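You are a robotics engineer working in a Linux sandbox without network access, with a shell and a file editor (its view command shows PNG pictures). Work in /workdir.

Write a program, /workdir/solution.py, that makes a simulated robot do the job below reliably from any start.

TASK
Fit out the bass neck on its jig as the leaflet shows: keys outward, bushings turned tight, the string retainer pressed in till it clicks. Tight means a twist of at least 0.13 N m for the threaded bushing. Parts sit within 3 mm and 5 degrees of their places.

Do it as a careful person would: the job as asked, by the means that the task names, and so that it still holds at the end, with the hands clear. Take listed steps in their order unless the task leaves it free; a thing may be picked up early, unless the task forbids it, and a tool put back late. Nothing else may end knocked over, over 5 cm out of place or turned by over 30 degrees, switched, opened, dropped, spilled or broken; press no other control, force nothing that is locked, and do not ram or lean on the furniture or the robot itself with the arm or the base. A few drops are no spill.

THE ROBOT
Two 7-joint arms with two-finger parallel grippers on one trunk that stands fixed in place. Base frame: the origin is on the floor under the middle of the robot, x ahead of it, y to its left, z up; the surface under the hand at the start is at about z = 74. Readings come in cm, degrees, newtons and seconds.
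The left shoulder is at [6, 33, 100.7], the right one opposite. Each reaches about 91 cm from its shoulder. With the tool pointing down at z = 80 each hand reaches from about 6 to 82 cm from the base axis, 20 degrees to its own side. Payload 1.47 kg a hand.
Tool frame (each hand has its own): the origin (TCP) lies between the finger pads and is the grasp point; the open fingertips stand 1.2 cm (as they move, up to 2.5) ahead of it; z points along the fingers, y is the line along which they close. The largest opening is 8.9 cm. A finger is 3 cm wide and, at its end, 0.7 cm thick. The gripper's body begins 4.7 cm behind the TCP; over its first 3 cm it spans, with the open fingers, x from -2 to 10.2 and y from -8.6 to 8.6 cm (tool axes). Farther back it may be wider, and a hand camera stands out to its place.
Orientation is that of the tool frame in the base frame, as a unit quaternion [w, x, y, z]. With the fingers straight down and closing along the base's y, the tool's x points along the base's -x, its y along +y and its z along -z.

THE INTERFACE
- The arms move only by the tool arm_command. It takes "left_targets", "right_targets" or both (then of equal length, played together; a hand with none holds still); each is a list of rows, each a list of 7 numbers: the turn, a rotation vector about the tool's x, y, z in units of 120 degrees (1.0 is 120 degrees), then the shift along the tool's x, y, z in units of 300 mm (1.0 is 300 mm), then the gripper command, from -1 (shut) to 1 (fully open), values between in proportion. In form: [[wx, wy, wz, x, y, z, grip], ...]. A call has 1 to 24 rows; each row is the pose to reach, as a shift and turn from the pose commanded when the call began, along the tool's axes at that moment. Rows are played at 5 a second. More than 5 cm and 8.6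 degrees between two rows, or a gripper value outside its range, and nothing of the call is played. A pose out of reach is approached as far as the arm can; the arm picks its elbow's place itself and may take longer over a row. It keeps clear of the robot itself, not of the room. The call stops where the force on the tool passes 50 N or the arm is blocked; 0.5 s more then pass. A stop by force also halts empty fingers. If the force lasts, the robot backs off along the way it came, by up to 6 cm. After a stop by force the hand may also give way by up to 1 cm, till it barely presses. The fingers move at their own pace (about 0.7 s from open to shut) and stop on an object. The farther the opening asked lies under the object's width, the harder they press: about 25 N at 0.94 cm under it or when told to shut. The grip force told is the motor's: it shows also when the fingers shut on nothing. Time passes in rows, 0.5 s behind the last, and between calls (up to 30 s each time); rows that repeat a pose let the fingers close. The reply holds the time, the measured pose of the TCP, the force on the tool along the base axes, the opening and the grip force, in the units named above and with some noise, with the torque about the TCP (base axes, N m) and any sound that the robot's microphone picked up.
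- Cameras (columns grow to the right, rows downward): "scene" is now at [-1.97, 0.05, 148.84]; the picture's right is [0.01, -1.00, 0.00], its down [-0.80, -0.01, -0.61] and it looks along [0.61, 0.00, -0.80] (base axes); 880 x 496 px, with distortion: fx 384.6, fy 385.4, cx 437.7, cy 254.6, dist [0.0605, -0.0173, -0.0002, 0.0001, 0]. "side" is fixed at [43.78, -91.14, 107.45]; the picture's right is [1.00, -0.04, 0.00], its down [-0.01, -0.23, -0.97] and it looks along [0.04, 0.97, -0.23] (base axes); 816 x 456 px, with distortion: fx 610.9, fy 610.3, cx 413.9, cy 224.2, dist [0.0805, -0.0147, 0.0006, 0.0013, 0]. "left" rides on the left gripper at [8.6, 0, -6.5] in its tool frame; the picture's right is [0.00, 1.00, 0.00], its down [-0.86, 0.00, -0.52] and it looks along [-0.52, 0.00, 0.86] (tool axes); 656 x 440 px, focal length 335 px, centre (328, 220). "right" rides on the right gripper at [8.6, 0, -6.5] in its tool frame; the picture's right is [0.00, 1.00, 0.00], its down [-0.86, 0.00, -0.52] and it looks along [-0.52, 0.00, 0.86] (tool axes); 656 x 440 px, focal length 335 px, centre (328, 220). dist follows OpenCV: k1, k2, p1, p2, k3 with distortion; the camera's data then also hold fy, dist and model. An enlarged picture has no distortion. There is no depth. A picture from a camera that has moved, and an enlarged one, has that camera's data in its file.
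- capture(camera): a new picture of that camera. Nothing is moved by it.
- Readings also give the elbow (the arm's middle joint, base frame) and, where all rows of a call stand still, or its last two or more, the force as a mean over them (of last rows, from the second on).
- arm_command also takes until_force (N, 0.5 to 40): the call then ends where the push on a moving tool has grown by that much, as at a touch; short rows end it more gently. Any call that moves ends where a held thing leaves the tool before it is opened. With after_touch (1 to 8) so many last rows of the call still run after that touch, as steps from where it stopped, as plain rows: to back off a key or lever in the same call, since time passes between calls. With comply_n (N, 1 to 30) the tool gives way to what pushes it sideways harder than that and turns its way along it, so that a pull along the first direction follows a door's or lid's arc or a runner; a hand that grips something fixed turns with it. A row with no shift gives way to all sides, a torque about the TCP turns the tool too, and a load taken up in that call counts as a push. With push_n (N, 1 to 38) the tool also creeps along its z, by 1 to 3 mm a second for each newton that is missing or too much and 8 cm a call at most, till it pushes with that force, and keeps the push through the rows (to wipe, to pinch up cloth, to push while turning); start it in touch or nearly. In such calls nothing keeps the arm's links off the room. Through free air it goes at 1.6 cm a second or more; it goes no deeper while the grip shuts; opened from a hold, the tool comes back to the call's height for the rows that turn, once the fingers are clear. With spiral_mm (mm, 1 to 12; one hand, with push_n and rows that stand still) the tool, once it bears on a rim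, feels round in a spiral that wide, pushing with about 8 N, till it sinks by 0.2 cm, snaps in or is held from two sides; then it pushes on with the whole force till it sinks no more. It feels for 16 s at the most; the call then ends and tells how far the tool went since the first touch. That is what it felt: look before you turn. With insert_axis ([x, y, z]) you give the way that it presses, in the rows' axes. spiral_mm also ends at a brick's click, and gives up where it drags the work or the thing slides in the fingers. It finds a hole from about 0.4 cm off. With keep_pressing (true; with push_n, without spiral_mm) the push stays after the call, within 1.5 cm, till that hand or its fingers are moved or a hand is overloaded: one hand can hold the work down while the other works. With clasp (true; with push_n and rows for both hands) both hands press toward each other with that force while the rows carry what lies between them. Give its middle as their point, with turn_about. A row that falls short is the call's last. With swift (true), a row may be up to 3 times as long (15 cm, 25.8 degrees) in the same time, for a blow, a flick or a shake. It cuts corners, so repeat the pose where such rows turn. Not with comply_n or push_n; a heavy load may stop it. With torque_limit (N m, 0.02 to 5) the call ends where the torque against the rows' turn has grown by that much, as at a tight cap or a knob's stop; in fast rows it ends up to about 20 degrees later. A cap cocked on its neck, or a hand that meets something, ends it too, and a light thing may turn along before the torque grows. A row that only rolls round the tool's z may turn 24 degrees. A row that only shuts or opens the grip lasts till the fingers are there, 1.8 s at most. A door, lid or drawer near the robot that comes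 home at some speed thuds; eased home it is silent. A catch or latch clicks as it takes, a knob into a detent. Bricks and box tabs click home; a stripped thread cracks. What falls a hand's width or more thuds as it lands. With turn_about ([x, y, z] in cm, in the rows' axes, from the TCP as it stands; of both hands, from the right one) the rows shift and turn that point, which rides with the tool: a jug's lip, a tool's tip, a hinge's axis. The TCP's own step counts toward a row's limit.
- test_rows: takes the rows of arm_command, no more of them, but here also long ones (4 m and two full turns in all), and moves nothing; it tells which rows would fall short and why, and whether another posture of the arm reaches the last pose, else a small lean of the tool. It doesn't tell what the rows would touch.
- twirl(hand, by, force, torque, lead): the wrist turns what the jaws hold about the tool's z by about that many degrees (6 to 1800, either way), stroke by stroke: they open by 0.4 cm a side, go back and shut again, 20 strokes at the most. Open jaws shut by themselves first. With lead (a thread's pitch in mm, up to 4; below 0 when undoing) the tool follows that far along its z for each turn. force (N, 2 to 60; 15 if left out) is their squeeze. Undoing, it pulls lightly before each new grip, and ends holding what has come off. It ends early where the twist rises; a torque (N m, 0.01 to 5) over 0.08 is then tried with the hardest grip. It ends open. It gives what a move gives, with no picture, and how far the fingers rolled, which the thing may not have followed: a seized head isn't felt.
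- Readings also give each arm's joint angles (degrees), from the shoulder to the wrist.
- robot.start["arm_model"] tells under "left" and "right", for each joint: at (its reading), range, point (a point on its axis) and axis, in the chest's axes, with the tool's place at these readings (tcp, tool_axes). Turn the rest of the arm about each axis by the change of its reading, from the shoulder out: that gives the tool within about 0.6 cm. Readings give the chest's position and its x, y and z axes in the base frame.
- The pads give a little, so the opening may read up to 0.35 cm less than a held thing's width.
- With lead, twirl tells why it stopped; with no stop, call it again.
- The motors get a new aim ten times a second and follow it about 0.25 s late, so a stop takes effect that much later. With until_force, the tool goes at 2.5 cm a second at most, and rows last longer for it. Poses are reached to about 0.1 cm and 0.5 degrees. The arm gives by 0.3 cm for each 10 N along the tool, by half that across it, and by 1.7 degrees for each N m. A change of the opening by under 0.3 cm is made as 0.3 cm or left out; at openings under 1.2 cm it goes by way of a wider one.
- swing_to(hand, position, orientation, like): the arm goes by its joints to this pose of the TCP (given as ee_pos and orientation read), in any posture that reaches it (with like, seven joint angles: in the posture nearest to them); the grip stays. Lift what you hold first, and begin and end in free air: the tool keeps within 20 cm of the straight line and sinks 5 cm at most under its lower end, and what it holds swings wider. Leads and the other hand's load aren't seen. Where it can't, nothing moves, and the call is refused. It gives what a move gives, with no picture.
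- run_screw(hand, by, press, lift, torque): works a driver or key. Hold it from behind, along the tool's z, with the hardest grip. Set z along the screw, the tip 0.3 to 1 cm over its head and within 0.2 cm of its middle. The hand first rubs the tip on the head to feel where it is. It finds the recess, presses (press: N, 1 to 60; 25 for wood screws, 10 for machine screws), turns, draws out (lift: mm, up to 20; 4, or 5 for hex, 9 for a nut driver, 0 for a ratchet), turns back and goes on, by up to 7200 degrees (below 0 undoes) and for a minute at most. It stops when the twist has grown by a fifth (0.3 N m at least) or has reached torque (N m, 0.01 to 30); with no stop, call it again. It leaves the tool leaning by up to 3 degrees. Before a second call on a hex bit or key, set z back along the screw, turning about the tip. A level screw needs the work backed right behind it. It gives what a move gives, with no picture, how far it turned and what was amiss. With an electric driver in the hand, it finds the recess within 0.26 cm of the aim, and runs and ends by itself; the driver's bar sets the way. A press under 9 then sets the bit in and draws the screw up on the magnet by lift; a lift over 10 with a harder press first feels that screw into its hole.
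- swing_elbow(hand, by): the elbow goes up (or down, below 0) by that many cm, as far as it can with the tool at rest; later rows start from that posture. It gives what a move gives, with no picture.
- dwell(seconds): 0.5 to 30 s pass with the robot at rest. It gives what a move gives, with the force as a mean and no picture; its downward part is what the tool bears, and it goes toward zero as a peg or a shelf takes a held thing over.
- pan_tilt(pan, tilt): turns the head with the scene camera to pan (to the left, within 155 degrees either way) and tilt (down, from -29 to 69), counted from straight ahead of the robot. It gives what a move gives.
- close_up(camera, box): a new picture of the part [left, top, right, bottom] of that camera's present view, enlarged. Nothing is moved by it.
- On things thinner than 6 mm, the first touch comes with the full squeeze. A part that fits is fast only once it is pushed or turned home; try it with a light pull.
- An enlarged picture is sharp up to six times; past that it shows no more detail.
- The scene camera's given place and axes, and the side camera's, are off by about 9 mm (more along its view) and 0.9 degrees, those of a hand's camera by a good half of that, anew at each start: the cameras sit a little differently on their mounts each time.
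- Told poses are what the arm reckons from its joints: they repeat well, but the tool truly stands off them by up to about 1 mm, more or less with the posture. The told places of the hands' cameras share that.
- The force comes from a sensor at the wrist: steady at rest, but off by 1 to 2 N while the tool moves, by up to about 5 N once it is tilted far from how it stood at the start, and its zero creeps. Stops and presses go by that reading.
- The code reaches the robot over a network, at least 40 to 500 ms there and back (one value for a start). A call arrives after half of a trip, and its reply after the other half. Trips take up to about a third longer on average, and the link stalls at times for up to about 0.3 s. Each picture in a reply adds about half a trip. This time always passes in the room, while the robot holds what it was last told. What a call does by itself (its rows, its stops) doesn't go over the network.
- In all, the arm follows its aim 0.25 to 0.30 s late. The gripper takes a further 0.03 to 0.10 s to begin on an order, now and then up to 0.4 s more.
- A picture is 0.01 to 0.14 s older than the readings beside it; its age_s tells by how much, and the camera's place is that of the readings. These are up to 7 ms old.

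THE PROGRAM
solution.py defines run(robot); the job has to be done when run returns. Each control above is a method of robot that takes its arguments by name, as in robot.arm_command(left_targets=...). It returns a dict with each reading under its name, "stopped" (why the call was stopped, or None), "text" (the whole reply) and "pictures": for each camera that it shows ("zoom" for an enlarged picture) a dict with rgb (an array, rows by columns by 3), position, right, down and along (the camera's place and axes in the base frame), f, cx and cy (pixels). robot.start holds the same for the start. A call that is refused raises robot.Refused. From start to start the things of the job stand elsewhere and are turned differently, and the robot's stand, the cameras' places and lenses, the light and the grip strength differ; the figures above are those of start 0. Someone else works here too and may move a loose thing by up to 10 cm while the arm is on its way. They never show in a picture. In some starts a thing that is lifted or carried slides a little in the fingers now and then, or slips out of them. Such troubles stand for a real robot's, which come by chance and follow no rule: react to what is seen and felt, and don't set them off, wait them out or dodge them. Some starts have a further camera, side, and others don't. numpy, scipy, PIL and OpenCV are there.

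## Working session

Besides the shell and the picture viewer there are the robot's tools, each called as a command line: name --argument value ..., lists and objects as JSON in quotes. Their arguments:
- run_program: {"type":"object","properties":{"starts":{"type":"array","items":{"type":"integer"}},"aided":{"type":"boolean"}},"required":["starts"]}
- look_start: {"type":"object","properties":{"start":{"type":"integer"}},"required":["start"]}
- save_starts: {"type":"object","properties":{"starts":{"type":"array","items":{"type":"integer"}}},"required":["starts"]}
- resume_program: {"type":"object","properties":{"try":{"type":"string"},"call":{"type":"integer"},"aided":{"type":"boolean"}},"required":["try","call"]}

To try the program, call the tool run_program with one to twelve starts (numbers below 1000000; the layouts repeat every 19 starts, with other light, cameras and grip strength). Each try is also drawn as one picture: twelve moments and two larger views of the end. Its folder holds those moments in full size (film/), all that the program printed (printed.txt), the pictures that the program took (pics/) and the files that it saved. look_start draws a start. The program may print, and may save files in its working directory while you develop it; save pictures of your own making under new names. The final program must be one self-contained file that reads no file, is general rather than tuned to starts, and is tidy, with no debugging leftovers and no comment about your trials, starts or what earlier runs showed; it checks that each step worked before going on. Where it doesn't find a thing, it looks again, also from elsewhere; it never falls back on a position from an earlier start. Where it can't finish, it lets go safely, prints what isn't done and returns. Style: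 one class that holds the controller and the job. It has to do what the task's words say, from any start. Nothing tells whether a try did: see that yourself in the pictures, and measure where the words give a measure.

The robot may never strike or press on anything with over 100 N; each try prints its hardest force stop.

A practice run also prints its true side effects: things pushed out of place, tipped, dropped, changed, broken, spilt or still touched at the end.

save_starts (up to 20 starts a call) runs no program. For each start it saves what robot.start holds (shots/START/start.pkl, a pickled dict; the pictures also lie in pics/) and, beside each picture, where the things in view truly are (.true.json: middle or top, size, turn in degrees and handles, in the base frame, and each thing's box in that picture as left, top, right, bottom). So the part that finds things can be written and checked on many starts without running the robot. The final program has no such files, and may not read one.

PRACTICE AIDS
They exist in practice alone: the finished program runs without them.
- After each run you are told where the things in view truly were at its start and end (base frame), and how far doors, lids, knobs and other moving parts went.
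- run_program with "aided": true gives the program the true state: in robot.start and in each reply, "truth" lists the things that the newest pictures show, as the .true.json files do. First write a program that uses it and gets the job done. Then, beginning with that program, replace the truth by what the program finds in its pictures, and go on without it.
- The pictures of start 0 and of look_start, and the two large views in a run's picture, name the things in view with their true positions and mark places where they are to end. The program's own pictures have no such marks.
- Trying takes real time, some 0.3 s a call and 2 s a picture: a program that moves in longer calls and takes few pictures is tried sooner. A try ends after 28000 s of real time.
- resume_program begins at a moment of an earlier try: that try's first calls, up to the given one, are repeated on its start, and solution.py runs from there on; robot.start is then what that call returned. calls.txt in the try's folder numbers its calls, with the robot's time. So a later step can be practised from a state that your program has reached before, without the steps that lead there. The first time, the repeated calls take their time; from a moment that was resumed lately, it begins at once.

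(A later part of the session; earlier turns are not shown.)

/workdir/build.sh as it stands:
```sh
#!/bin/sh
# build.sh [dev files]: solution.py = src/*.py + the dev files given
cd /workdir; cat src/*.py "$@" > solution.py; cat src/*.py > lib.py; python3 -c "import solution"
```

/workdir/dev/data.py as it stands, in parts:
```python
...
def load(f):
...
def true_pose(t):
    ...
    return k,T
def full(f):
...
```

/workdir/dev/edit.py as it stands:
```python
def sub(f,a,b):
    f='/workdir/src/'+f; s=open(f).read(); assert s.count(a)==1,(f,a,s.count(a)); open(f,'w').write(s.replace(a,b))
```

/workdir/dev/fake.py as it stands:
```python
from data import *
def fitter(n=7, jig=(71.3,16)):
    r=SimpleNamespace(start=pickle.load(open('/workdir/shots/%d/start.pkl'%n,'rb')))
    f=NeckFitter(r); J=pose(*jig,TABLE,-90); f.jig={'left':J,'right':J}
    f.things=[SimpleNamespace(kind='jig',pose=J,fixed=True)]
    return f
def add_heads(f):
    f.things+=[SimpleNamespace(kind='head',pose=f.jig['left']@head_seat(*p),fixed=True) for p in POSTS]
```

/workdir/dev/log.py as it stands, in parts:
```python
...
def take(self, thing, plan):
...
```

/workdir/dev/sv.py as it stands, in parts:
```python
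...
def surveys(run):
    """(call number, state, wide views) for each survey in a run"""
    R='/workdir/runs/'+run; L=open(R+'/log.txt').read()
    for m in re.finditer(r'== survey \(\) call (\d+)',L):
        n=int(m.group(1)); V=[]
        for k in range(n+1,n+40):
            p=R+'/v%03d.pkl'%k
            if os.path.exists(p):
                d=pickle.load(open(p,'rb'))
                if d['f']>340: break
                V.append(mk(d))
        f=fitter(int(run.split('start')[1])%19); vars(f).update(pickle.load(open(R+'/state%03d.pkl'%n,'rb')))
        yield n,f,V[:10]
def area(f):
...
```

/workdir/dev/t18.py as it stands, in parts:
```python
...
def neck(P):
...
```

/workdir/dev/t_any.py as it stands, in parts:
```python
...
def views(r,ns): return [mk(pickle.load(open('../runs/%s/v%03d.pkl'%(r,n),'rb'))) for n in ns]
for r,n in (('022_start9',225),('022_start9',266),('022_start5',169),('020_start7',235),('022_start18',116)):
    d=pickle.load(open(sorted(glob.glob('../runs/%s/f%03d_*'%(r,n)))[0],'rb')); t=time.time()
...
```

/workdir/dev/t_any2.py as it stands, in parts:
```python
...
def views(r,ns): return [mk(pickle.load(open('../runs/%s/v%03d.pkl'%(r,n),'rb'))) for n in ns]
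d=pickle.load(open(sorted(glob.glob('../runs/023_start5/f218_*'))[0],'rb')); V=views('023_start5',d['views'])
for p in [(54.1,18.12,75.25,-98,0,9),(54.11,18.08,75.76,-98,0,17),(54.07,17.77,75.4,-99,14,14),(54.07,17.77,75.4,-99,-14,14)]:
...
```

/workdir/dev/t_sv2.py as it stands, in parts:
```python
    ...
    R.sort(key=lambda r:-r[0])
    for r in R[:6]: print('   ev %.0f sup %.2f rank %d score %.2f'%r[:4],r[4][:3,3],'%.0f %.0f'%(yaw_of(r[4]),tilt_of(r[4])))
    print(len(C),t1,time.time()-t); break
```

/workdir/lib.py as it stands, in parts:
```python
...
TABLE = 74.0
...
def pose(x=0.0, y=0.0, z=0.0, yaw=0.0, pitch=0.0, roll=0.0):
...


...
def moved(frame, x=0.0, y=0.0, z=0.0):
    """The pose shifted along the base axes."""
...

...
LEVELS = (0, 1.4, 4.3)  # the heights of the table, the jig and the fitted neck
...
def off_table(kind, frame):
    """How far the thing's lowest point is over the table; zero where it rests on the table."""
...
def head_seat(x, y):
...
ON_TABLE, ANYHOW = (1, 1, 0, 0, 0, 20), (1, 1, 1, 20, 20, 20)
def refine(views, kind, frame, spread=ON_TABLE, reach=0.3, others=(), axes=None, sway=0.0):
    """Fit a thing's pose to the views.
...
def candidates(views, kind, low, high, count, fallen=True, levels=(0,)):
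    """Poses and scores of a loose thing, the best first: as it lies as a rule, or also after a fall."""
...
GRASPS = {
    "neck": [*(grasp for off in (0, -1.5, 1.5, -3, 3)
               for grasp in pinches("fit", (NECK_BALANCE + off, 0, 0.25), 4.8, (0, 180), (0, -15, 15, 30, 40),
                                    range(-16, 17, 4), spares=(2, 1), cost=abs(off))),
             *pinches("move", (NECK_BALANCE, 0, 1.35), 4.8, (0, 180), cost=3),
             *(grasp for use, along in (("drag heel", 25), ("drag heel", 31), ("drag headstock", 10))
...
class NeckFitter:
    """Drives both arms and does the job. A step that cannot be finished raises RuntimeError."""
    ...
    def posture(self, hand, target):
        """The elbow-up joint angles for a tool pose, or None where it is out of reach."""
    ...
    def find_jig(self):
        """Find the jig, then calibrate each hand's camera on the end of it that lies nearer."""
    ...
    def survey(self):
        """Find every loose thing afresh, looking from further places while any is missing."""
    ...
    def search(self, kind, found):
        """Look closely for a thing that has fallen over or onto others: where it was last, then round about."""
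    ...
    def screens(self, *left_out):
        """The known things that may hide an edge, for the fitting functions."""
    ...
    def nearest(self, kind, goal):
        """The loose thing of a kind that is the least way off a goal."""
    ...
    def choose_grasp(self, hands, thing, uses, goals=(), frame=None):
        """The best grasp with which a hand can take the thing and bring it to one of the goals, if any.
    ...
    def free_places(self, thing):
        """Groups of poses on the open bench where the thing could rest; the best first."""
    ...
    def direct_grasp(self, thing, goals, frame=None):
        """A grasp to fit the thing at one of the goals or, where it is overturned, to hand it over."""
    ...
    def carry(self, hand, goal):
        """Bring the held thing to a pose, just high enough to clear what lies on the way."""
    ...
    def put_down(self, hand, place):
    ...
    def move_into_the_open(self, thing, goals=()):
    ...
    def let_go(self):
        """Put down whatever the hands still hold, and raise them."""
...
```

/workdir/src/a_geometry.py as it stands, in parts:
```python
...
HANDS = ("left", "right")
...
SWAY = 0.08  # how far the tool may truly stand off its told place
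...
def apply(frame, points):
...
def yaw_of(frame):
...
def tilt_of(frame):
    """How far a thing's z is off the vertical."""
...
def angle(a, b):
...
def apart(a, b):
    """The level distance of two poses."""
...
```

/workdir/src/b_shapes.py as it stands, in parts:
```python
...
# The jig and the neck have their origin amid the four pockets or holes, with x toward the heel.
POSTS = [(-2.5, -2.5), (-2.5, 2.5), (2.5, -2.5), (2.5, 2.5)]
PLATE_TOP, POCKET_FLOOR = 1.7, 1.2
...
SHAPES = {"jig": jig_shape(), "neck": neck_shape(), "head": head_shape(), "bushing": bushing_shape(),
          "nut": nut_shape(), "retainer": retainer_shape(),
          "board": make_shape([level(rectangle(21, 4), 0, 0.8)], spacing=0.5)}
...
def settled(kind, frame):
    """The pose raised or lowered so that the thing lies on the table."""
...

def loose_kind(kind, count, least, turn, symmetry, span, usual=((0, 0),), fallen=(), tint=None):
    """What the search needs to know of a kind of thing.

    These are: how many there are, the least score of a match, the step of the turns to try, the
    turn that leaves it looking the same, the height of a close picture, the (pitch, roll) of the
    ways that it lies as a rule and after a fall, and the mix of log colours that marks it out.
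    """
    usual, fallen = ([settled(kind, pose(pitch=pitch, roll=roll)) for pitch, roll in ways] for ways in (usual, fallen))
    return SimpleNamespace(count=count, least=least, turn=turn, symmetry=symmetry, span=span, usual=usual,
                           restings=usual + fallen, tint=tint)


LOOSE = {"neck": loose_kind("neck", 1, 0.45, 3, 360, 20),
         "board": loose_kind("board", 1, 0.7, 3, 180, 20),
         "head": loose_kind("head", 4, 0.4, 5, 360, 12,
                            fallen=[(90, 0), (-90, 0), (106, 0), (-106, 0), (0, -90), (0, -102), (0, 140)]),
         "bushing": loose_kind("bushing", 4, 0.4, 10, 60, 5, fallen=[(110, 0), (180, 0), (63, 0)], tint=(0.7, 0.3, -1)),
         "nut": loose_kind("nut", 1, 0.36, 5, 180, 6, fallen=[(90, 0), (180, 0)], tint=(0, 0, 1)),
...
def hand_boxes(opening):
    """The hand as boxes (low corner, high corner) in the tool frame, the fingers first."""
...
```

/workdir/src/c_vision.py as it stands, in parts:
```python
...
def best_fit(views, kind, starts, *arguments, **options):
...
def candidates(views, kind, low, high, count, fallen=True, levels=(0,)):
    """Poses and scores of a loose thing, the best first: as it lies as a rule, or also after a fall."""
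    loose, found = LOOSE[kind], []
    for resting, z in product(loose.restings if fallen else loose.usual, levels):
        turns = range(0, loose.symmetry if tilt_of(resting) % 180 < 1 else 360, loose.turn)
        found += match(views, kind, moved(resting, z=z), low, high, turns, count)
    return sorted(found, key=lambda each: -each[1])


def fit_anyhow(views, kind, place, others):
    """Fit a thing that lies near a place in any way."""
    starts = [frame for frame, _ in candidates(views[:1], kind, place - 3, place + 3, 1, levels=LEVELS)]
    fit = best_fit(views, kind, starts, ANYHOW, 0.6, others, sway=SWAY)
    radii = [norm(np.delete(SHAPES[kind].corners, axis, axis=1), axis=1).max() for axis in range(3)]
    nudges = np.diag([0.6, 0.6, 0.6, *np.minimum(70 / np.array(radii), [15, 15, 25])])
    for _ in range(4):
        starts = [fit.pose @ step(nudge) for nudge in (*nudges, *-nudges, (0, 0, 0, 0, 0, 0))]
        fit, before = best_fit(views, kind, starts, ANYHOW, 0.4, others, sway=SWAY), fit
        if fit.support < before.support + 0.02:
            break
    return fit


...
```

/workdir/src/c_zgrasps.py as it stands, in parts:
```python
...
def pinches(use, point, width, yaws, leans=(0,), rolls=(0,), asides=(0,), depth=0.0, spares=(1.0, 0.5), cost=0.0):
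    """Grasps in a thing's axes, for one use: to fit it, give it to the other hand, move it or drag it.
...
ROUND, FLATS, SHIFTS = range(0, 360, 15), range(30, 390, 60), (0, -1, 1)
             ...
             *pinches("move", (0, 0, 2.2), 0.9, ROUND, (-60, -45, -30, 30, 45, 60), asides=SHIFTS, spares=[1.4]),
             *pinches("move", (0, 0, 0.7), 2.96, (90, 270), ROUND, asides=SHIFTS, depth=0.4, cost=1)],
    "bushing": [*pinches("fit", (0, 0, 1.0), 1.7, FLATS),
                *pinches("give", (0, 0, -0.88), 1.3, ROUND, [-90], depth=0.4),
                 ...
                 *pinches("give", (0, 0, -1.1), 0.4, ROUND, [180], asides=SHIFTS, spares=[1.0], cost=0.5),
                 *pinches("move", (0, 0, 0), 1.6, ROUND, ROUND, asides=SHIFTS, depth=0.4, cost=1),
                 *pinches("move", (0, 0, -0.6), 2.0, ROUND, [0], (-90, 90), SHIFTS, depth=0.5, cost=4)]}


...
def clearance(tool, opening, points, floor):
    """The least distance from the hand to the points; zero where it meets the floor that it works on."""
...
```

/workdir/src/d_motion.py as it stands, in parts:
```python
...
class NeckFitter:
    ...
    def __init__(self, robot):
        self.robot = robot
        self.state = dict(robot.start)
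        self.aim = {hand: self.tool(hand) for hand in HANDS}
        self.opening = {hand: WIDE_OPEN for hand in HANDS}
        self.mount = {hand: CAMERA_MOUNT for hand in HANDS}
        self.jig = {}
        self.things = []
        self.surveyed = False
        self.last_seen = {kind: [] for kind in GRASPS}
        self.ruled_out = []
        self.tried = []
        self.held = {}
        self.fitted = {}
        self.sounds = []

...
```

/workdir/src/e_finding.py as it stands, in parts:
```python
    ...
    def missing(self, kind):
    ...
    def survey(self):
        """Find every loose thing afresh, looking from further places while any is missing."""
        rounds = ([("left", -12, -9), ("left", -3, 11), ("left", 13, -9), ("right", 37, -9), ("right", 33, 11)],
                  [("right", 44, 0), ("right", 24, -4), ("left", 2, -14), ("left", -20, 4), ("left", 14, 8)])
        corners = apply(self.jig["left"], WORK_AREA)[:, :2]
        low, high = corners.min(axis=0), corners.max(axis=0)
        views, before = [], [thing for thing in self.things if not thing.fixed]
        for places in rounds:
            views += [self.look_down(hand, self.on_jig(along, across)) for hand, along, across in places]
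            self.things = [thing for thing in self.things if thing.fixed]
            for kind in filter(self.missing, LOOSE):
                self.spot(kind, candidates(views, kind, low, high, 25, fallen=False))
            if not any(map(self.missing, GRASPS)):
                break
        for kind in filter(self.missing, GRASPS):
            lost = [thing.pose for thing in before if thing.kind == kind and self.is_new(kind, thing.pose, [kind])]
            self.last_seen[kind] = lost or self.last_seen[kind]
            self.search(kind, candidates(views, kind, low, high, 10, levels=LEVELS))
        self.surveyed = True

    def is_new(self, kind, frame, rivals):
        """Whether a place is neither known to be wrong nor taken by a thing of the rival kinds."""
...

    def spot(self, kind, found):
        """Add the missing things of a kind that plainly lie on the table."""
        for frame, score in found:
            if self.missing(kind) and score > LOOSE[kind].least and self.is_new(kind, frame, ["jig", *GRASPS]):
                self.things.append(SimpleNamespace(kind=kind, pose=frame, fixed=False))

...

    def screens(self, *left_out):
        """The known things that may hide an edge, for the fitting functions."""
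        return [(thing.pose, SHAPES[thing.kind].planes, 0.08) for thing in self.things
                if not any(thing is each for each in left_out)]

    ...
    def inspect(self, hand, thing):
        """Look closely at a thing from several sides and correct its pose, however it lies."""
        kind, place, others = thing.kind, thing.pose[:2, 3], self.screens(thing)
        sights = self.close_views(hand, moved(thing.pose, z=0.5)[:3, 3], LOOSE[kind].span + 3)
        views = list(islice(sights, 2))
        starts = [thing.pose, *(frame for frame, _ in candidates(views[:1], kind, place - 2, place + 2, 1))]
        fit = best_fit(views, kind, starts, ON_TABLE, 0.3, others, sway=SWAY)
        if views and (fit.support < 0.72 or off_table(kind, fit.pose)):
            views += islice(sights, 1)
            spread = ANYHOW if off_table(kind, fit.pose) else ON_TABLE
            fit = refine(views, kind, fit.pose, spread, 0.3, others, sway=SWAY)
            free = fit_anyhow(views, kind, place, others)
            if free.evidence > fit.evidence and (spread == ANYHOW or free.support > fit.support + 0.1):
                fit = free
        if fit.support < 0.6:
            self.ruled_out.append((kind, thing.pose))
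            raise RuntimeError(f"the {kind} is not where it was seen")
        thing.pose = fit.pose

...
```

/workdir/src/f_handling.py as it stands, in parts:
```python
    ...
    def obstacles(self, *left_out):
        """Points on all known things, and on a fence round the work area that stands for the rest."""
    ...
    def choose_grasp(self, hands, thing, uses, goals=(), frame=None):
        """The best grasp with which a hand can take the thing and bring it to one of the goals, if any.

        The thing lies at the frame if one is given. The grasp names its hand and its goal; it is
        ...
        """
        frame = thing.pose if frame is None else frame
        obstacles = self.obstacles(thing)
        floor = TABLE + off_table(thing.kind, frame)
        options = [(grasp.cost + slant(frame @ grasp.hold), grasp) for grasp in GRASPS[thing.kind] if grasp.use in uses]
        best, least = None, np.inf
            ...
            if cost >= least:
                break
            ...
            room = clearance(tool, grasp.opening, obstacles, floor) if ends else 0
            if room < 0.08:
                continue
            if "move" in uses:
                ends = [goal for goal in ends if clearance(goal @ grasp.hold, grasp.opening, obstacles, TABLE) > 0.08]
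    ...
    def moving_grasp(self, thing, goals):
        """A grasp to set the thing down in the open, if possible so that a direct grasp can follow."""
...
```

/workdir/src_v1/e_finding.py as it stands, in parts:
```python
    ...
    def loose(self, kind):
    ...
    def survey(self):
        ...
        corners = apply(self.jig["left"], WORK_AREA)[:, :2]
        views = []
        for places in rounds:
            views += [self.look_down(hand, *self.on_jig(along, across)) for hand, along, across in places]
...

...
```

```bash
cd /workdir/dev && cat /tmp/sv3.log; cat > t_path.py <<'EOF'
from sv import *
import lib
class Stop(Exception): pass
def sim(n, order):
    d=full(glob.glob('/workdir/runs/006_start%d/data.pkl'%n)[0]) if glob.glob('/workdir/runs/006_start%d/data.pkl'%n) else None
    if d is None:
        run=sorted(glob.glob('/workdir/runs/01[4-7]_start%d'%n))[-1]
        p=sorted(glob.glob(run+'/state*.pkl'))[2]
        f=fitter(n); vars(f).update(pickle.load(open(p,'rb')))
    else:
        f=fitter(n,d['J'][:2,3]); f.things+=[SimpleNamespace(kind=k,pose=T,fixed=False) for k,T in d['true']]
    f.surveyed=True; out=[]
    def move(hand,*targets,**k):
        zs=[(t@f.held[hand].pose)[2,3]-TABLE for t in targets]; out.append((max(zs),np.mean(np.array(zs)>4),len(zs))); raise Stop
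    f.move=move
    for post in order:
        goal=f.jig['left']@head_seat(*post); h=f.nearest('head',goal@pose(y=-3))
        g=f.direct_grasp(h,[goal])
        if g:
            f.aim['left']=moved(h.pose@g.hold,z=1.2); f.state['left_joint angles']=f.posture('left',f.aim['left'])
            f.held['left']=SimpleNamespace(thing=h,width=.9,pose=inv(g.hold))
            try: f.carry('left',moved(goal,z=1.4))
            except Stop: pass
        h.pose=goal; h.fixed=True
    return out
if __name__=='__main__':
  for order in ([(-2.5,-2.5),(-2.5,2.5),(2.5,-2.5),(2.5,2.5)],[(-2.5,2.5),(2.5,2.5),(-2.5,-2.5),(2.5,-2.5)],[(2.5,2.5),(-2.5,2.5),(2.5,-2.5),(-2.5,-2.5)]):
    R=np.array(sum((sim(n,order) for n in range(19)),[])); print(order,len(R),'high share',(R[:,0]>4).mean(),'rows high',(R[:,1]*R[:,2]).sum()/R[:,2].sum(),'rows',R[:,2].mean(),flush=True)
EOF
timeout 550 python3 t_path.py
```

```text
022_start0 bushing [56.1 12.4 78.8] 10 82 53s
022_start0 nut [49.6  3.9 74.3] 5 90 20sTraceback (most recent call last):
  File "/workdir/dev/t_path.py", line 28, in <module>
    R=np.array(sum((sim(n,order) for n in range(19)),[])); print(order,len(R),'high share',(R[:,0]>4).mean(),'rows high',(R[:,1]*R[:,2]).sum()/R[:,2].sum(),'rows',R[:,2].mean(),flush=True)
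               ~~~^^^^^^^^^^^^^^^^^^^^^^^^^^^^^^^^^^^^^^
  File "/workdir/dev/t_path.py", line 28, in <genexpr>
    R=np.array(sum((sim(n,order) for n in range(19)),[])); print(order,len(R),'high share',(R[:,0]>4).mean(),'rows high',(R[:,1]*R[:,2]).sum()/R[:,2].sum(),'rows',R[:,2].mean(),flush=True)
                    ~~~^^^^^^^^^
  File "/workdir/dev/t_path.py", line 17, in sim
    goal=f.jig['left']@head_seat(*post); h=f.nearest('head',goal@pose(y=-3))
                                           ~~~~~~~~~^^^^^^^^^^^^^^^^^^^^^^^^
  File "/workdir/lib.py", line 957, in nearest
    raise RuntimeError(f"no {kind} was found")
RuntimeError: no head was found
```

```bash
cd /workdir/dev && ls -d ../runs/006_*; ls ../runs/017_start11/state* | head -5; cat /tmp/sv3.log; sed -i 's/p=sorted(glob.glob(run+.\/state\*.pkl.))\[2\]/p=[q for q in sorted(glob.glob(run+"\/state*.pkl")) if len(pickle.load(open(q,"rb"))["things"])>5][0]/; s/f=fitter(n); vars(f).update(pickle.load(open(p,.rb.)))/f=fitter(n); vars(f).update(pickle.load(open(p,"rb"))); return []/' t_path.py; python3 - <<'EOF'
import json,glob
t=json.load(open(glob.glob('/workdir/shots/11/pics/*scene.true.json')[0]))
print(type(t)); t=t if isinstance(t,list) else t.get('things',t)
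for x in t: print(x['name'],x.get('centre'),x.get('yaw'))
EOF
```

```text
../runs/006_start0
../runs/006_start1
../runs/006_start2
../runs/006_start3
../runs/006_start4
../runs/006_start5
../runs/006_start6
../runs/006_start7
../runs/006_start8
../runs/006_start9
../runs/017_start11/state000.pkl
../runs/017_start11/state024.pkl
../runs/017_start11/state052.pkl
../runs/017_start11/state068.pkl
../runs/017_start11/state084.pkl
022_start0 bushing [56.1 12.4 78.8] 10 82 53s
022_start0 nut [49.6  3.9 74.3] 5 90 20s
022_start0 retainer [46.6 -9.  74.6] 5 84 24s
<class 'dict'>
machine head [66.1, 29.6, 76.4] 31.0
machine head [57.0, 35.6, 76.4] 161.0
machine head [49.1, 33.0, 76.4] -70.0
machine head [51.4, 8.2, 76.4] 134.0
bass neck [78.3, -4.2, 75.0] 83.0
bone nut [43.4, 17.5, 74.6] -69.0
threaded bushing [54.1, -11.2, 74.8] 115.0
threaded bushing [42.7, -28.1, 74.8] 12.0
threaded bushing [68.2, 1.1, 74.8] 85.0
threaded bushing [66.4, -31.8, 74.8] -163.0
string retainer [43.1, -8.0, 74.8] 133.0
bushing board [48.3, -22.5, 74.9] -90.0
burnt valve [50.8, 54.0, 79.2] -90.0
scrap tray [65.3, 50.5, 75.5] -90.0
valve holder [50.8, 54.0, 74.9] -90.0
power lead [52.5, -46.2, 74.2] None
```

```bash
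cd /workdir/dev && python3 - <<'EOF'
s=open('t_path.py').read()
a=s.index("    d=full("); b=s.index("    f.surveyed=True")
s=s[:a]+'''    import json
    t=json.load(open(glob.glob('/workdir/shots/%d/pics/*scene.true.json'%n)[0])); t=t['things']
    J=dict(zip(range(19),[(56.3,16),(61.3,11),(51.3,26),(61.3,11),(61.3,11),(56.3,16),(56.3,11),(71.3,16),(41.3,16),(51.3,11),(51.3,26),(61.3,16),(61.3,16),(61.3,26),(61.3,16),(51.3,11),(56.3,11),(51.3,16),(51.3,16)]))[n]
    f=fitter(n,J); f.things+=[SimpleNamespace(kind=k,pose=T,fixed=False) for k,T in (true_pose(x) for x in t if x['name'] in NAMES)]
'''+s[b:]
s=s.replace("h=f.nearest('head',goal@pose(y=-3))","\n        if not [t for t in f.things if t.kind=='head' and not t.fixed]: break\n        h=f.nearest('head',goal@pose(y=-3))")
open('t_path.py','w').write(s)
EOF
timeout 550 python3 t_path.py; cat /tmp/sv3.log; pgrep -f t_sv3
```

```text
[(-2.5, -2.5), (-2.5, 2.5), (2.5, -2.5), (2.5, 2.5)] 76 high share 0.2894736842105263 rows high 0.14852398523985239 rows 14.263157894736842
[(-2.5, 2.5), (2.5, 2.5), (-2.5, -2.5), (2.5, -2.5)] 76 high share 0.10526315789473684 rows high 0.061361457334611694 rows 13.723684210526315
[(2.5, 2.5), (-2.5, 2.5), (2.5, -2.5), (-2.5, -2.5)] 76 high share 0.21052631578947367 rows high 0.09702797202797203 rows 15.052631578947368
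022_start0 bushing [56.1 12.4 78.8] 10 82 53s
022_start0 nut [49.6  3.9 74.3] 5 90 20s
022_start0 retainer [46.6 -9.  74.6] 5 84 24s
8481
```

```bash
ps aux | grep t_sv3 | head -2; free -m; sleep 60; cat /tmp/sv3.log
```

```text
agent     8568  0.0  0.0   4320  2620 ?        S    06:40   0:00 grep t_sv3
               total        used        free      shared  buff/cache   available
Mem:            3984         809        2704          13         723        3175
Swap:              0           0           0
022_start0 bushing [56.1 12.4 78.8] 10 82 53s
022_start0 nut [49.6  3.9 74.3] 5 90 20s
022_start0 retainer [46.6 -9.  74.6] 5 84 24s
022_start14 bushing [60.6 12.9 78.8] 10 76 51s
022_start14 nut [61.3  8.8 78.7] 10 90 24s
022_start14 retainer [51.2  5.8 74.6] 5 90 18s
```

```bash
sleep 420; cat /tmp/sv3.log; cd /workdir/dev; python3 - <<'EOF'
import pickle,numpy as np
out=pickle.load(open('/tmp/sv3.pkl','rb'))
for run,kind,R in out:
    s,sup,ev,near,miss,gap=R.T; true=miss<1.0
    def rank(m):
        o=np.argsort(-m); return int(np.argmax(true[o])) if true.any() else -1
    print(run,kind,'true score %.2f sup %.2f ev %.0f'%(s[true].max(),sup[true].max(),ev[true].max()) if true.any() else 'none','| phantom %.2f %.2f %.0f'%(s[~true].max(),sup[~true].max(),ev[~true].max()),'ranks',rank(s-near/60),rank(ev),rank(sup),rank(s+sup-near/60),rank(s+sup-near/200),rank(s+sup))
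EOF
```

```text
022_start0 bushing [56.1 12.4 78.8] 10 82 53s
022_start0 nut [49.6  3.9 74.3] 5 90 20s
022_start0 retainer [46.6 -9.  74.6] 5 84 24s
022_start14 bushing [60.6 12.9 78.8] 10 76 51s
022_start14 nut [61.3  8.8 78.7] 10 90 24s
022_start14 retainer [51.2  5.8 74.6] 5 90 18s
022_start18 bushing [53.3 17.1 78.8] 10 69 35s
022_start18 nut [49.4  4.1 79.3] 10 90 24s
022_start18 retainer [44.  -1.3 74.8] 5 90 21s
022_start9 bushing [43.8  5.5 74.9] 5 88 27s
023_start3 bushing [50.3 -0.3 74.8] 5 85 25s
023_start4 bushing [57.2 11.6 78.8] 10 78 47s
023_start9 bushing [44.8  6.5 75. ] 10 85 46s
022_start0 bushing true score 0.55 sup 0.80 ev 101 | phantom 0.35 0.77 31 ranks 0 0 0 0 0 0
022_start0 nut true score 0.88 sup 0.91 ev 39 | phantom 0.65 0.92 28 ranks 0 0 1 0 0 0
022_start0 retainer none | phantom 0.38 0.86 11 ranks -1 -1 -1 -1 -1 -1
022_start14 bushing true score 0.60 sup 0.79 ev 98 | phantom 0.44 0.79 39 ranks 0 0 1 0 0 0
022_start14 nut true score 0.57 sup 0.98 ev 113 | phantom 0.65 0.96 54 ranks 0 0 0 0 0 0
022_start14 retainer true score 0.61 sup 0.97 ev 31 | phantom 0.42 0.84 9 ranks 0 0 0 0 0 0
022_start18 bushing true score 0.59 sup 0.86 ev 86 | phantom 0.39 0.82 46 ranks 0 0 0 0 0 0
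022_start18 nut true score 0.46 sup 0.91 ev 79 | phantom 0.66 0.89 58 ranks 0 0 0 0 0 0
022_start18 retainer true score 0.53 sup 0.94 ev 28 | phantom 0.42 0.92 8 ranks 0 0 0 0 0 0
022_start9 bushing true score 0.72 sup 0.80 ev 40 | phantom 0.52 0.70 27 ranks 0 0 0 0 0 0
023_start3 bushing true score 0.73 sup 0.81 ev 57 | phantom 0.46 1.00 28 ranks 0 0 1 0 0 0
023_start4 bushing true score 0.60 sup 0.83 ev 103 | phantom 0.37 0.82 48 ranks 0 0 0 0 0 0
023_start9 bushing true score 0.46 sup 0.90 ev 82 | phantom 0.41 0.98 40 ranks 0 0 1 0 0 0
```

```bash
cd /workdir/dev && cat > t_sv4.py <<'EOF'
from sv import *
import ast
for run in ('022_start3','022_start5','022_start9','023_start3','023_start4','023_start5','023_start9','020_start7'):
  L=open('/workdir/runs/'+run+'/log.txt').read()
  m=re.search(r'DROPPED neck.*|left the tool',L[L.index('== fit_neck'):]); print(run,m.group(0))
  want=int(re.search(r'== survey \(\) call (\d+)',L[L.index('== fit_neck')+m.end():]).group(1))
  for n,f,V in surveys(run):
    if n!=want: continue
    f.things=[t for t in f.things if t.fixed]; t=time.time()
    C=candidates(V,'neck',*area(f),10,levels=LEVELS); R=[]
    for T,s in C:
        b=refine(V,'neck',T,ANYHOW,1.0,f.screens(),sway=SWAY); R.append((b.evidence,b.support,s,b.pose))
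    R.sort(key=lambda r:-r[0])
    for r in R[:3]: print('   ev %.0f sup %.2f score %.2f'%r[:3],r[3][:3,3],'%.0f %.0f'%(yaw_of(r[3]),tilt_of(r[3])))
    print(len(V),'%.0fs'%(time.time()-t),flush=True); break
EOF
timeout 570 python3 t_sv4.py
```

```text
022_start3 DROPPED neck at [65.32 -8.23 89.66] [('bass n', [72.3, -8.0, 75.8], -86.0, 14)]
   ev 489 sup 0.89 score 0.61 [70.39 10.12 74.85] -86 12
   ev 484 sup 0.90 score 0.65 [70.83 10.25 74.92] -86 13
   ev 116 sup 0.59 score 0.31 [71.35 11.48 72.94] -86 6
5 11s
022_start5 DROPPED neck at [51.12  0.15 88.8 ] [('bass n', [49.4, 0.6, 77.0], 103.0, 4)]
   ev 1952 sup 0.93 score 0.41 [ 53.37 -17.28  77.31] 103 4
   ev 833 sup 0.68 score 0.26 [ 53.75 -17.52  76.93] 103 4
   ev -108 sup 0.47 score 0.43 [ 53.15 -17.14  77.64] 104 1
10 19s
022_start9 DROPPED neck at [51.3  -6.39 88.58] [('bass n', [51.3, -7.2, 77.6], -90.0, 0)]
   ev 1013 sup 0.73 score 0.47 [51.3  11.18 76.7 ] -90 1
   ev 372 sup 0.59 score 0.33 [51.12 10.65 77.05] -90 3
   ev -170 sup 0.45 score 0.28 [51.04 11.42 74.96] -90 1
10 22s
023_start3 DROPPED neck at [65.3  -8.2  89.65] [('bass n', [69.5, -8.2, 76.0], -91.0, 17)]
   ev 633 sup 0.85 score 0.56 [69.09 10.14 75.21] -91 15
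   ev 621 sup 0.87 score 0.64 [69.41 10.1  75.2 ] -91 14
   ev -85 sup 0.43 score 0.37 [ 68.67 -27.16  78.48] 87 5
5 12s
023_start4 DROPPED neck at [61.28 -9.72 88.94] [('bass n', [69.3, -6.5, 76.0], -93.0, 16)]
   ev 1425 sup 0.86 score 0.58 [69.8  11.75 74.98] -93 13
   ev 1292 sup 0.82 score 0.55 [69.67 11.83 74.94] -93 12
   ev -164 sup 0.16 score 0.25 [ 77.02 -37.58  78.02] -92 5
10 19s
023_start5 DROPPED neck at [51.02  0.15 88.72] [('bass n', [49.6, 0.3, 77.0], 102.0, 4)]
   ev 1934 sup 0.92 score 0.42 [ 53.26 -17.62  77.28] 102 4
   ev 242 sup 0.56 score 0.42 [ 53.37 -17.46  77.77] 102 1
   ev -187 sup 0.14 score 0.25 [ 72.43 -33.02  77.31] -93 6
10 22s
023_start9 DROPPED neck at [51.25 -6.55 88.52] [('bass n', [51.9, -7.1, 78.2], -88.0, 4)]
   ev 1782 sup 0.92 score 0.39 [51.21 11.03 76.86] -88 4
   ev 96 sup 0.52 score 0.39 [51.08 11.51 77.05] -89 3
   ev -228 sup 0.44 score 0.23 [50.87 11.71 75.4 ] -87 5
10 21s
020_start7 left the tool
   ev 1622 sup 0.83 score 0.30 [67.88 14.39 77.74] -73 5
   ev 47 sup 0.51 score 0.57 [67.68 13.91 78.07] -75 1
   ev -42 sup 0.43 score 0.24 [ 95.78 -27.29  79.22] 87 30
10 20s
```

```bash
cd /workdir/dev && cat > t_sv5.py <<'EOF'
from sv import *
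from collections import defaultdict
S=defaultdict(list)
for R in sorted(glob.glob('/workdir/runs/01[4-7]_start*')):
  run=os.path.basename(R)
  try: n,f,V=next(surveys(run))
  except Exception as e: print(run,e); continue
  p=[q for q in sorted(glob.glob(R+"/state*.pkl")) if len(pickle.load(open(q,"rb"))["things"])>5]
  if not p: continue
  T=pickle.load(open(p[0],'rb'))['things']; f.things=[t for t in T if t.kind=='jig']
  for t in T:
    if t.fixed: continue
    b=refine(V,t.kind,t.pose,ON_TABLE,0.4,f.screens(),sway=SWAY); S[t.kind].append((round(b.support,2),run[1:3]+':'+run[9:],round(apart(b.pose,t.pose),2)))
for k in S: print(k,len(S[k]),sorted(S[k])[:5],max(x[2] for x in S[k]))
EOF
timeout 570 python3 t_sv5.py
```

```text
neck 24 [(np.float64(0.79), '16:2', np.float64(0.26)), (np.float64(0.8), '14:1', np.float64(0.06)), (np.float64(0.83), '17:14', np.float64(0.12)), (np.float64(0.89), '15:8', np.float64(0.17)), (np.float64(0.9), '15:4', np.float64(0.11))] 0.26
board 24 [(np.float64(0.97), '14:2', np.float64(0.03)), (np.float64(0.97), '15:2', np.float64(0.06)), (np.float64(0.97), '16:2', np.float64(0.06)), (np.float64(0.97), '17:16', np.float64(0.1)), (np.float64(0.98), '15:7', np.float64(0.06))] 0.15
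head 85 [(np.float64(0.71), '17:13', np.float64(0.15)), (np.float64(0.74), '17:16', np.float64(0.03)), (np.float64(0.75), '15:8', np.float64(0.06)), (np.float64(0.76), '15:9', np.float64(0.02)), (np.float64(0.76), '16:8', np.float64(0.08))] 0.24
bushing 96 [(np.float64(0.68), '15:2', np.float64(0.16)), (np.float64(0.69), '15:7', np.float64(0.06)), (np.float64(0.71), '14:2', np.float64(0.19)), (np.float64(0.73), '17:17', np.float64(0.02)), (np.float64(0.74), '14:4', np.float64(0.11))] 0.19
nut 24 [(np.float64(0.8), '15:2', np.float64(0.01)), (np.float64(0.83), '14:2', np.float64(0.06)), (np.float64(0.83), '16:2', np.float64(0.03)), (np.float64(0.85), '17:11', np.float64(0.03)), (np.float64(0.86), '15:9', np.float64(0.06))] 0.16
retainer 24 [(np.float64(0.62), '15:4', np.float64(0.16)), (np.float64(0.62), '17:13', np.float64(0.11)), (np.float64(0.65), '14:4', np.float64(0.17)), (np.float64(0.65), '17:14', np.float64(0.09)), (np.float64(0.66), '16:4', np.float64(0.17))] 0.25
```

```bash
cd /workdir/dev && cat > e.py <<'EOF'
from edit import sub
sub('b_shapes.py','''def loose_kind(kind, count, least, turn, symmetry, span, usual=((0, 0),), fallen=(), tint=None):
    """What the search needs to know of a kind of thing.

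    These are: how many there are, the least score of a match, the step of the turns to try, the
    turn that leaves it looking the same, the height of a close picture, the (pitch, roll) of the
    ways that it lies as a rule and after a fall, and the mix of log colours that marks it out.
    """
    usual, fallen = ([settled(kind, pose(pitch=pitch, roll=roll)) for pitch, roll in ways] for ways in (usual, fallen))
    return SimpleNamespace(count=count, least=least, turn=turn, symmetry=symmetry, span=span, usual=usual,
                           restings=usual + fallen, tint=tint)
''','''def loose_kind(kind, count, least, turn, symmetry, span, usual=((0, 0),), fallen=(), propped=(), tint=None):
    """What the search needs to know of a kind of thing.

    These are: how many there are, the least score of a match, the step of the turns to try, the turn
    that leaves it looking the same, the height of a close picture, the (pitch, roll) of the ways that it
    lies as a rule, after a fall and propped on something, and the mix of log colours that marks it out.
    """
    usual, fallen, propped = ([settled(kind, pose(pitch=pitch, roll=roll)) for pitch, roll in ways]
                              for ways in (usual, fallen, propped))
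    return SimpleNamespace(count=count, least=least, turn=turn, symmetry=symmetry, span=span, usual=usual,
                           restings=usual + fallen, ways=usual + fallen + propped, tint=tint)
''')
sub('b_shapes.py','''(0, -102), (0, 140)]),''','''(0, -102), (0, 140)],
                            propped=[(20, 0), (-20, 0), (0, 20), (0, -20)]),''')
sub('c_vision.py','product(loose.restings if fallen else loose.usual, levels)','product(loose.ways if fallen else loose.usual, levels)')
sub('c_vision.py','''def fit_anyhow(views, kind, place, others):
    """Fit a thing that lies near a place in any way."""
    starts = [frame for frame, _ in candidates(views[:1], kind, place - 3, place + 3, 1, levels=LEVELS)]
    fit = best_fit(views, kind, starts, ANYHOW, 0.6, others, sway=SWAY)
''','''def fit_loosely(views, kind, starts, others):
    """The best fit of a thing that may lie in any way, from rough guesses."""
    return best_fit(views, kind, starts, ANYHOW, min(1.0, LOOSE[kind].span / 12), others, sway=SWAY)


def fit_anyhow(views, kind, guess, others):
    """Fit a thing that lies near a guessed pose in any way."""
    found = candidates(views[:1], kind, guess[:2, 3] - 3, guess[:2, 3] + 3, 1, levels=LEVELS)
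    fit = fit_loosely(views, kind, [guess, *(frame for frame, _ in found)], others)
''')
sub('c_vision.py','''        fit, before = best_fit(views, kind, starts, ANYHOW, 0.4, others, sway=SWAY), fit
''','''        fit, before = fit_loosely(views, kind, starts, others), fit
''')
sub('d_motion.py','''        self.last_seen = {kind: [] for kind in GRASPS}
''','')
sub('e_finding.py','''        views, before = [], [thing for thing in self.things if not thing.fixed]
''','''        views = []
''')
sub('e_finding.py','''                self.spot(kind, candidates(views, kind, low, high, 25, fallen=False))
''','''                self.spot(views, kind, candidates(views, kind, low, high, 25, fallen=False))
''')
sub('e_finding.py','''            lost = [thing.pose for thing in before if thing.kind == kind and self.is_new(kind, thing.pose, [kind])]
            self.last_seen[kind] = lost or self.last_seen[kind]
            self.search(kind, candidates(views, kind, low, high, 10, levels=LEVELS))
''','''            self.search(views, kind, candidates(views, kind, low, high, 10, levels=LEVELS))
''')
s=open('../src/e_finding.py').read()
a=s.index('    def spot(');b=s.index('    def screens(')
s=s[:a]+'''    def spot(self, views, kind, found):
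        """Add the missing things of a kind that plainly lie on the table."""
        for frame, score in found:
            if self.missing(kind) and score > LOOSE[kind].least and self.is_new(kind, frame, ["jig", *GRASPS]):
                fit = refine(views, kind, frame, ON_TABLE, 0.4, self.screens(), sway=SWAY)
                if fit.support > 0.55:
                    self.things.append(SimpleNamespace(kind=kind, pose=fit.pose, fixed=False))

    def search(self, views, kind, found):
        """Look closely at the likeliest places of a thing that has fallen over or onto others."""
        screens = self.screens()
        fits = [fit_loosely(views, kind, [frame], screens) for frame, _ in found if self.is_new(kind, frame, [kind])]
        places = [fit.pose for fit in sorted(fits, key=lambda fit: -fit.evidence)]
        for frame in islice((each for each in places if self.missing(kind) and self.is_new(kind, each, [kind])), 6):
            thing = SimpleNamespace(kind=kind, pose=frame, fixed=False)
            with suppress(RuntimeError):
                self.inspect("left" if frame[1, 3] > -5 else "right", thing)
                if self.is_new(kind, thing.pose, [kind]):
                    self.things.append(thing)

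'''+s[b:]
open('../src/e_finding.py','w').write(s)
sub('e_finding.py','free = fit_anyhow(views, kind, place, others)','free = fit_anyhow(views, kind, thing.pose, others)')
sub('e_finding.py','        if fit.support < 0.6:\n','        if fit.support < 0.6 or fit.pose[2, 3] < settled(kind, fit.pose)[2, 3] - 0.4:\n')
sub('b_shapes.py','POSTS = [(-2.5, -2.5), (-2.5, 2.5), (2.5, -2.5), (2.5, 2.5)]','POSTS = [(-2.5, 2.5), (2.5, 2.5), (-2.5, -2.5), (2.5, -2.5)]')
EOF
python3 e.py && cd .. && ./build.sh dev/log.py && cd dev && cat > t_self.py <<'EOF'
from fake import *
from collections import Counter
for kind in GRASPS:
    P=SHAPES[kind].points; C=Counter()
    for g in GRASPS[kind]:
        b=hand_boxes(g.width+0.2); local=apply(inv(g.hold),P)
        d=np.minimum(local-b[:,:1],b[:,1:]-local).min(axis=2).max()
        lean=round(angle(g.hold[:3,2],[0,0,-1]))
        C[(g.use,g.width,lean,round(g.cost+ (g.opening-g.width)/2,1) if g.use=='move' else 0,'BAD %.1f'%d if d>0 else 'ok')]+=1
    print(kind); print('  ',{k:v for k,v in sorted(C.items()) if k[-1]!='ok'}); print('   ok',sum(v for k,v in C.items() if k[-1]=='ok'),'of',sum(C.values()))
EOF
python3 t_self.py | cut -c1-1500
```

```text
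neck
   {('drag headstock', 0, 15, 0, 'BAD 0.0'): 2, ('drag headstock', 0, 30, 0, 'BAD 0.1'): 2, ('drag headstock', 0, 45, 0, 'BAD 0.0'): 2, ('drag heel', 0, 15, 0, 'BAD 0.0'): 4, ('drag heel', 0, 30, 0, 'BAD 0.0'): 2, ('drag heel', 0, 30, 0, 'BAD 0.1'): 2, ('drag heel', 0, 45, 0, 'BAD 0.0'): 4, ('fit', 4.8, 4, 0, 'BAD 0.0'): 16, ('fit', 4.8, 8, 0, 'BAD 0.0'): 24, ('fit', 4.8, 8, 0, 'BAD 0.1'): 16, ('fit', 4.8, 12, 0, 'BAD 0.0'): 8, ('fit', 4.8, 12, 0, 'BAD 0.1'): 32, ('fit', 4.8, 16, 0, 'BAD 0.0'): 8, ('fit', 4.8, 16, 0, 'BAD 0.1'): 40, ('fit', 4.8, 17, 0, 'BAD 0.0'): 40, ('fit', 4.8, 17, 0, 'BAD 0.1'): 8, ('fit', 4.8, 19, 0, 'BAD 0.0'): 32, ('fit', 4.8, 19, 0, 'BAD 0.1'): 24, ('fit', 4.8, 22, 0, 'BAD 0.0'): 32, ('fit', 4.8, 22, 0, 'BAD 0.1'): 8, ('fit', 4.8, 31, 0, 'BAD 0.0'): 4, ('fit', 4.8, 32, 0, 'BAD 0.0'): 4}
   ok 608 of 922
head
   {('move', 0.9, 60, 1.0, 'BAD 0.0'): 4, ('move', 0.9, 60, 1.0, 'BAD 0.1'): 44}
   ok 744 of 792
bushing
   {('move', 1.6, 66, 3.0, 'BAD 0.1'): 48, ('move', 1.6, 66, 4.0, 'BAD 0.1'): 96, ('move', 1.6, 110, 3.0, 'BAD 0.1'): 48, ('move', 1.6, 110, 4.0, 'BAD 0.1'): 96}
   ok 3732 of 4020
nut
   {}
   ok 104 of 104
retainer
   {}
   ok 3936 of 3936
```

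```bash
cd /workdir/dev && cat > e.py <<'EOF'
from edit import sub
sub('c_zgrasps.py','''asides=SHIFTS, depth=0.4, cost=1)],
    "bushing"''','''asides=SHIFTS, depth=0.4, cost=1),
             *pinches("move", (0, -4.19, 0.97), 0.5, ROUND, [0], (-90, 90), depth=0.7, spares=[1.4], cost=2)],
    "bushing"''')
sub('f_handling.py','''        obstacles = self.obstacles(thing)
        floor = TABLE + off_table(thing.kind, frame)
''','''        obstacles, own = self.obstacles(thing), apply(frame, SHAPES[thing.kind].points)
        floor = TABLE + off_table(thing.kind, frame)
''')
sub('f_handling.py','''            if room < 0.08:
                continue
''','''            grazes = (clearance(moved(tool, z=z), grasp.opening, own, floor) < 0.06 for z in (0, 0.7, 1.4))
            if room < 0.08 or grasp.width and any(grazes):
                continue
''')
EOF
python3 e.py && cd .. && ./build.sh dev/log.py && cd dev && cat > t_cov.py <<'EOF'
from fake import *
import sys
kind='head'
for place in ((45,8),(52,30),(68,5)):
  for r in LOOSE[kind].restings[1:]:
    if abs(r[2,0])>.5 and r[2,0]>0: continue
    row=''; t=time.time()
    for yaw in range(0,360,45):
        f=fitter(0,(58,16)); h=SimpleNamespace(kind=kind,pose=pose(*place,0,yaw)@r,fixed=False); f.things.append(h)
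        goals=[f.jig['left']@head_seat(2.5,2.5)]; s=''
        for k in range(4):
            if f.direct_grasp(h,goals): break
            try: g=f.moving_grasp(h,goals)
            except RuntimeError: s+='X'; break
            s+={.9:'p',2.96:'b',.5:'k'}[g.width]+'%.0f'%tilt_of(g.goal); h.pose=g.goal
        row+='%-14s'%s
    print(place,'%4.0f'%tilt_of(r),'x' if abs(r[2,0])>.5 else 'y',row,'%.0fs'%(time.time()-t),flush=True)
EOF
timeout 570 python3 t_cov.py
```

```text
(45, 8)   90 x p0            p0            p0            p0            p0            p0            p0            p0             5s
(45, 8)  106 x k90p0         k90p0         k90p0         p90p0         k90p0         p90p0         k90p0         p90p0          18s
(45, 8)   90 y p0            p0            p0            p0            p0            p0            p0            p0             5s
(45, 8)  102 y k90p0         b90p0         b90p0         k90p0         k90p0         k90p0         k90p0         k90p0          20s
(45, 8)  140 y b140b140b140b140b140b140b140b140b140b140b140b140b140b140b140b140b140b140b140b140b140b140b140b140b140b140b140b140b140b140b140b140 57s
(52, 30)   90 x p0            p0            p0            p0            p0            p0            p0            p0             5s
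(52, 30)  106 x k90p0         k90p0         k90p0         k90p0         p90p0         k90p0         p90p0         k90p0          18s
(52, 30)   90 y p0            p0            p0            p0            p0            p0            p0            p0             6s
(52, 30)  102 y k90p0         k90p0         k90p0         b90p0         k90p0         k90p0         k90p0         k90p0          18s
(52, 30)  140 y b140b140b140b140b140b140b140b140b140b140b140b140b140b140b140b140b140b140b140b140b140b140b140b140b140b140b140b140b140b140b140b140 60s
(68, 5)   90 x k90p0         p0            p0            p0            p0            p0            p0            k90p0          10s
(68, 5)  106 x X             X             p90p0         k90p0         p90p0         p90p0         p90p0         X              16s
(68, 5)   90 y p0            p0            p0            p0            p0            k90p0         k90p0         k90p0          12s
(68, 5)  102 y k90p0         k90p0         k90p0         k90p0         k90p0         k90p0         k90p0         k90p0          21s
(68, 5)  140 y b140b140b140b140b140b140b140b140b140b140b140b140b140b140b140b140b140b140b140b140b140b140b140b140b140b140b140b140b140b140b140b140 51s
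```

```bash
cd /workdir && cat > dev/x_right.py <<'EOF'
def dev_run(robot):
    S = int(os.getcwd().split('start')[-1]); rng = np.random.default_rng(S)
    f = NeckFitter(robot); f.fitted['jig'] = f.find_jig(); f.survey()
    goal = f.jig['left'] @ head_seat(2.5, 2.5)
    head = f.nearest('head', f.jig['left'] @ pose(5, -10))
    for k in range(5):
        resting = LOOSE['head'].restings[[1, 2, 3, 4, 5][(k + S) % 5]]
        try:
            spots = [g[0][:2, 3] for g in f.free_places(head)[:3]]
            places = [pose(*p, 0, y) @ resting for p in spots for y in rng.uniform(0, 360, 5)]
            if not f.choose_grasp(HANDS, head, ['move'], places): print('TOPPLE none', round(tilt_of(resting))); continue
            grasp = f.take(head, lambda: f.choose_grasp(HANDS, head, ['move'], places))
            f.put_down(grasp.hand, grasp.goal); print('TOPPLED', round(tilt_of(resting)))
        except (RuntimeError, AttributeError) as e:
            print('topple:', e); f.let_go()
        for attempt in range(5):
            try:
                f.inspect('left', head); print('  now', head.pose[:3, 3], 'tilt', round(tilt_of(head.pose)))
                if tilt_of(head.pose) < 5: print('UP', attempt); break
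                f.move_into_the_open(head, [goal])
            except RuntimeError as e:
                print('right:', e); f.let_go(); f.survey(); head = f.nearest('head', head.pose)
EOF
./build.sh dev/log.py dev/x_right.py
```

```text
(no output)
```

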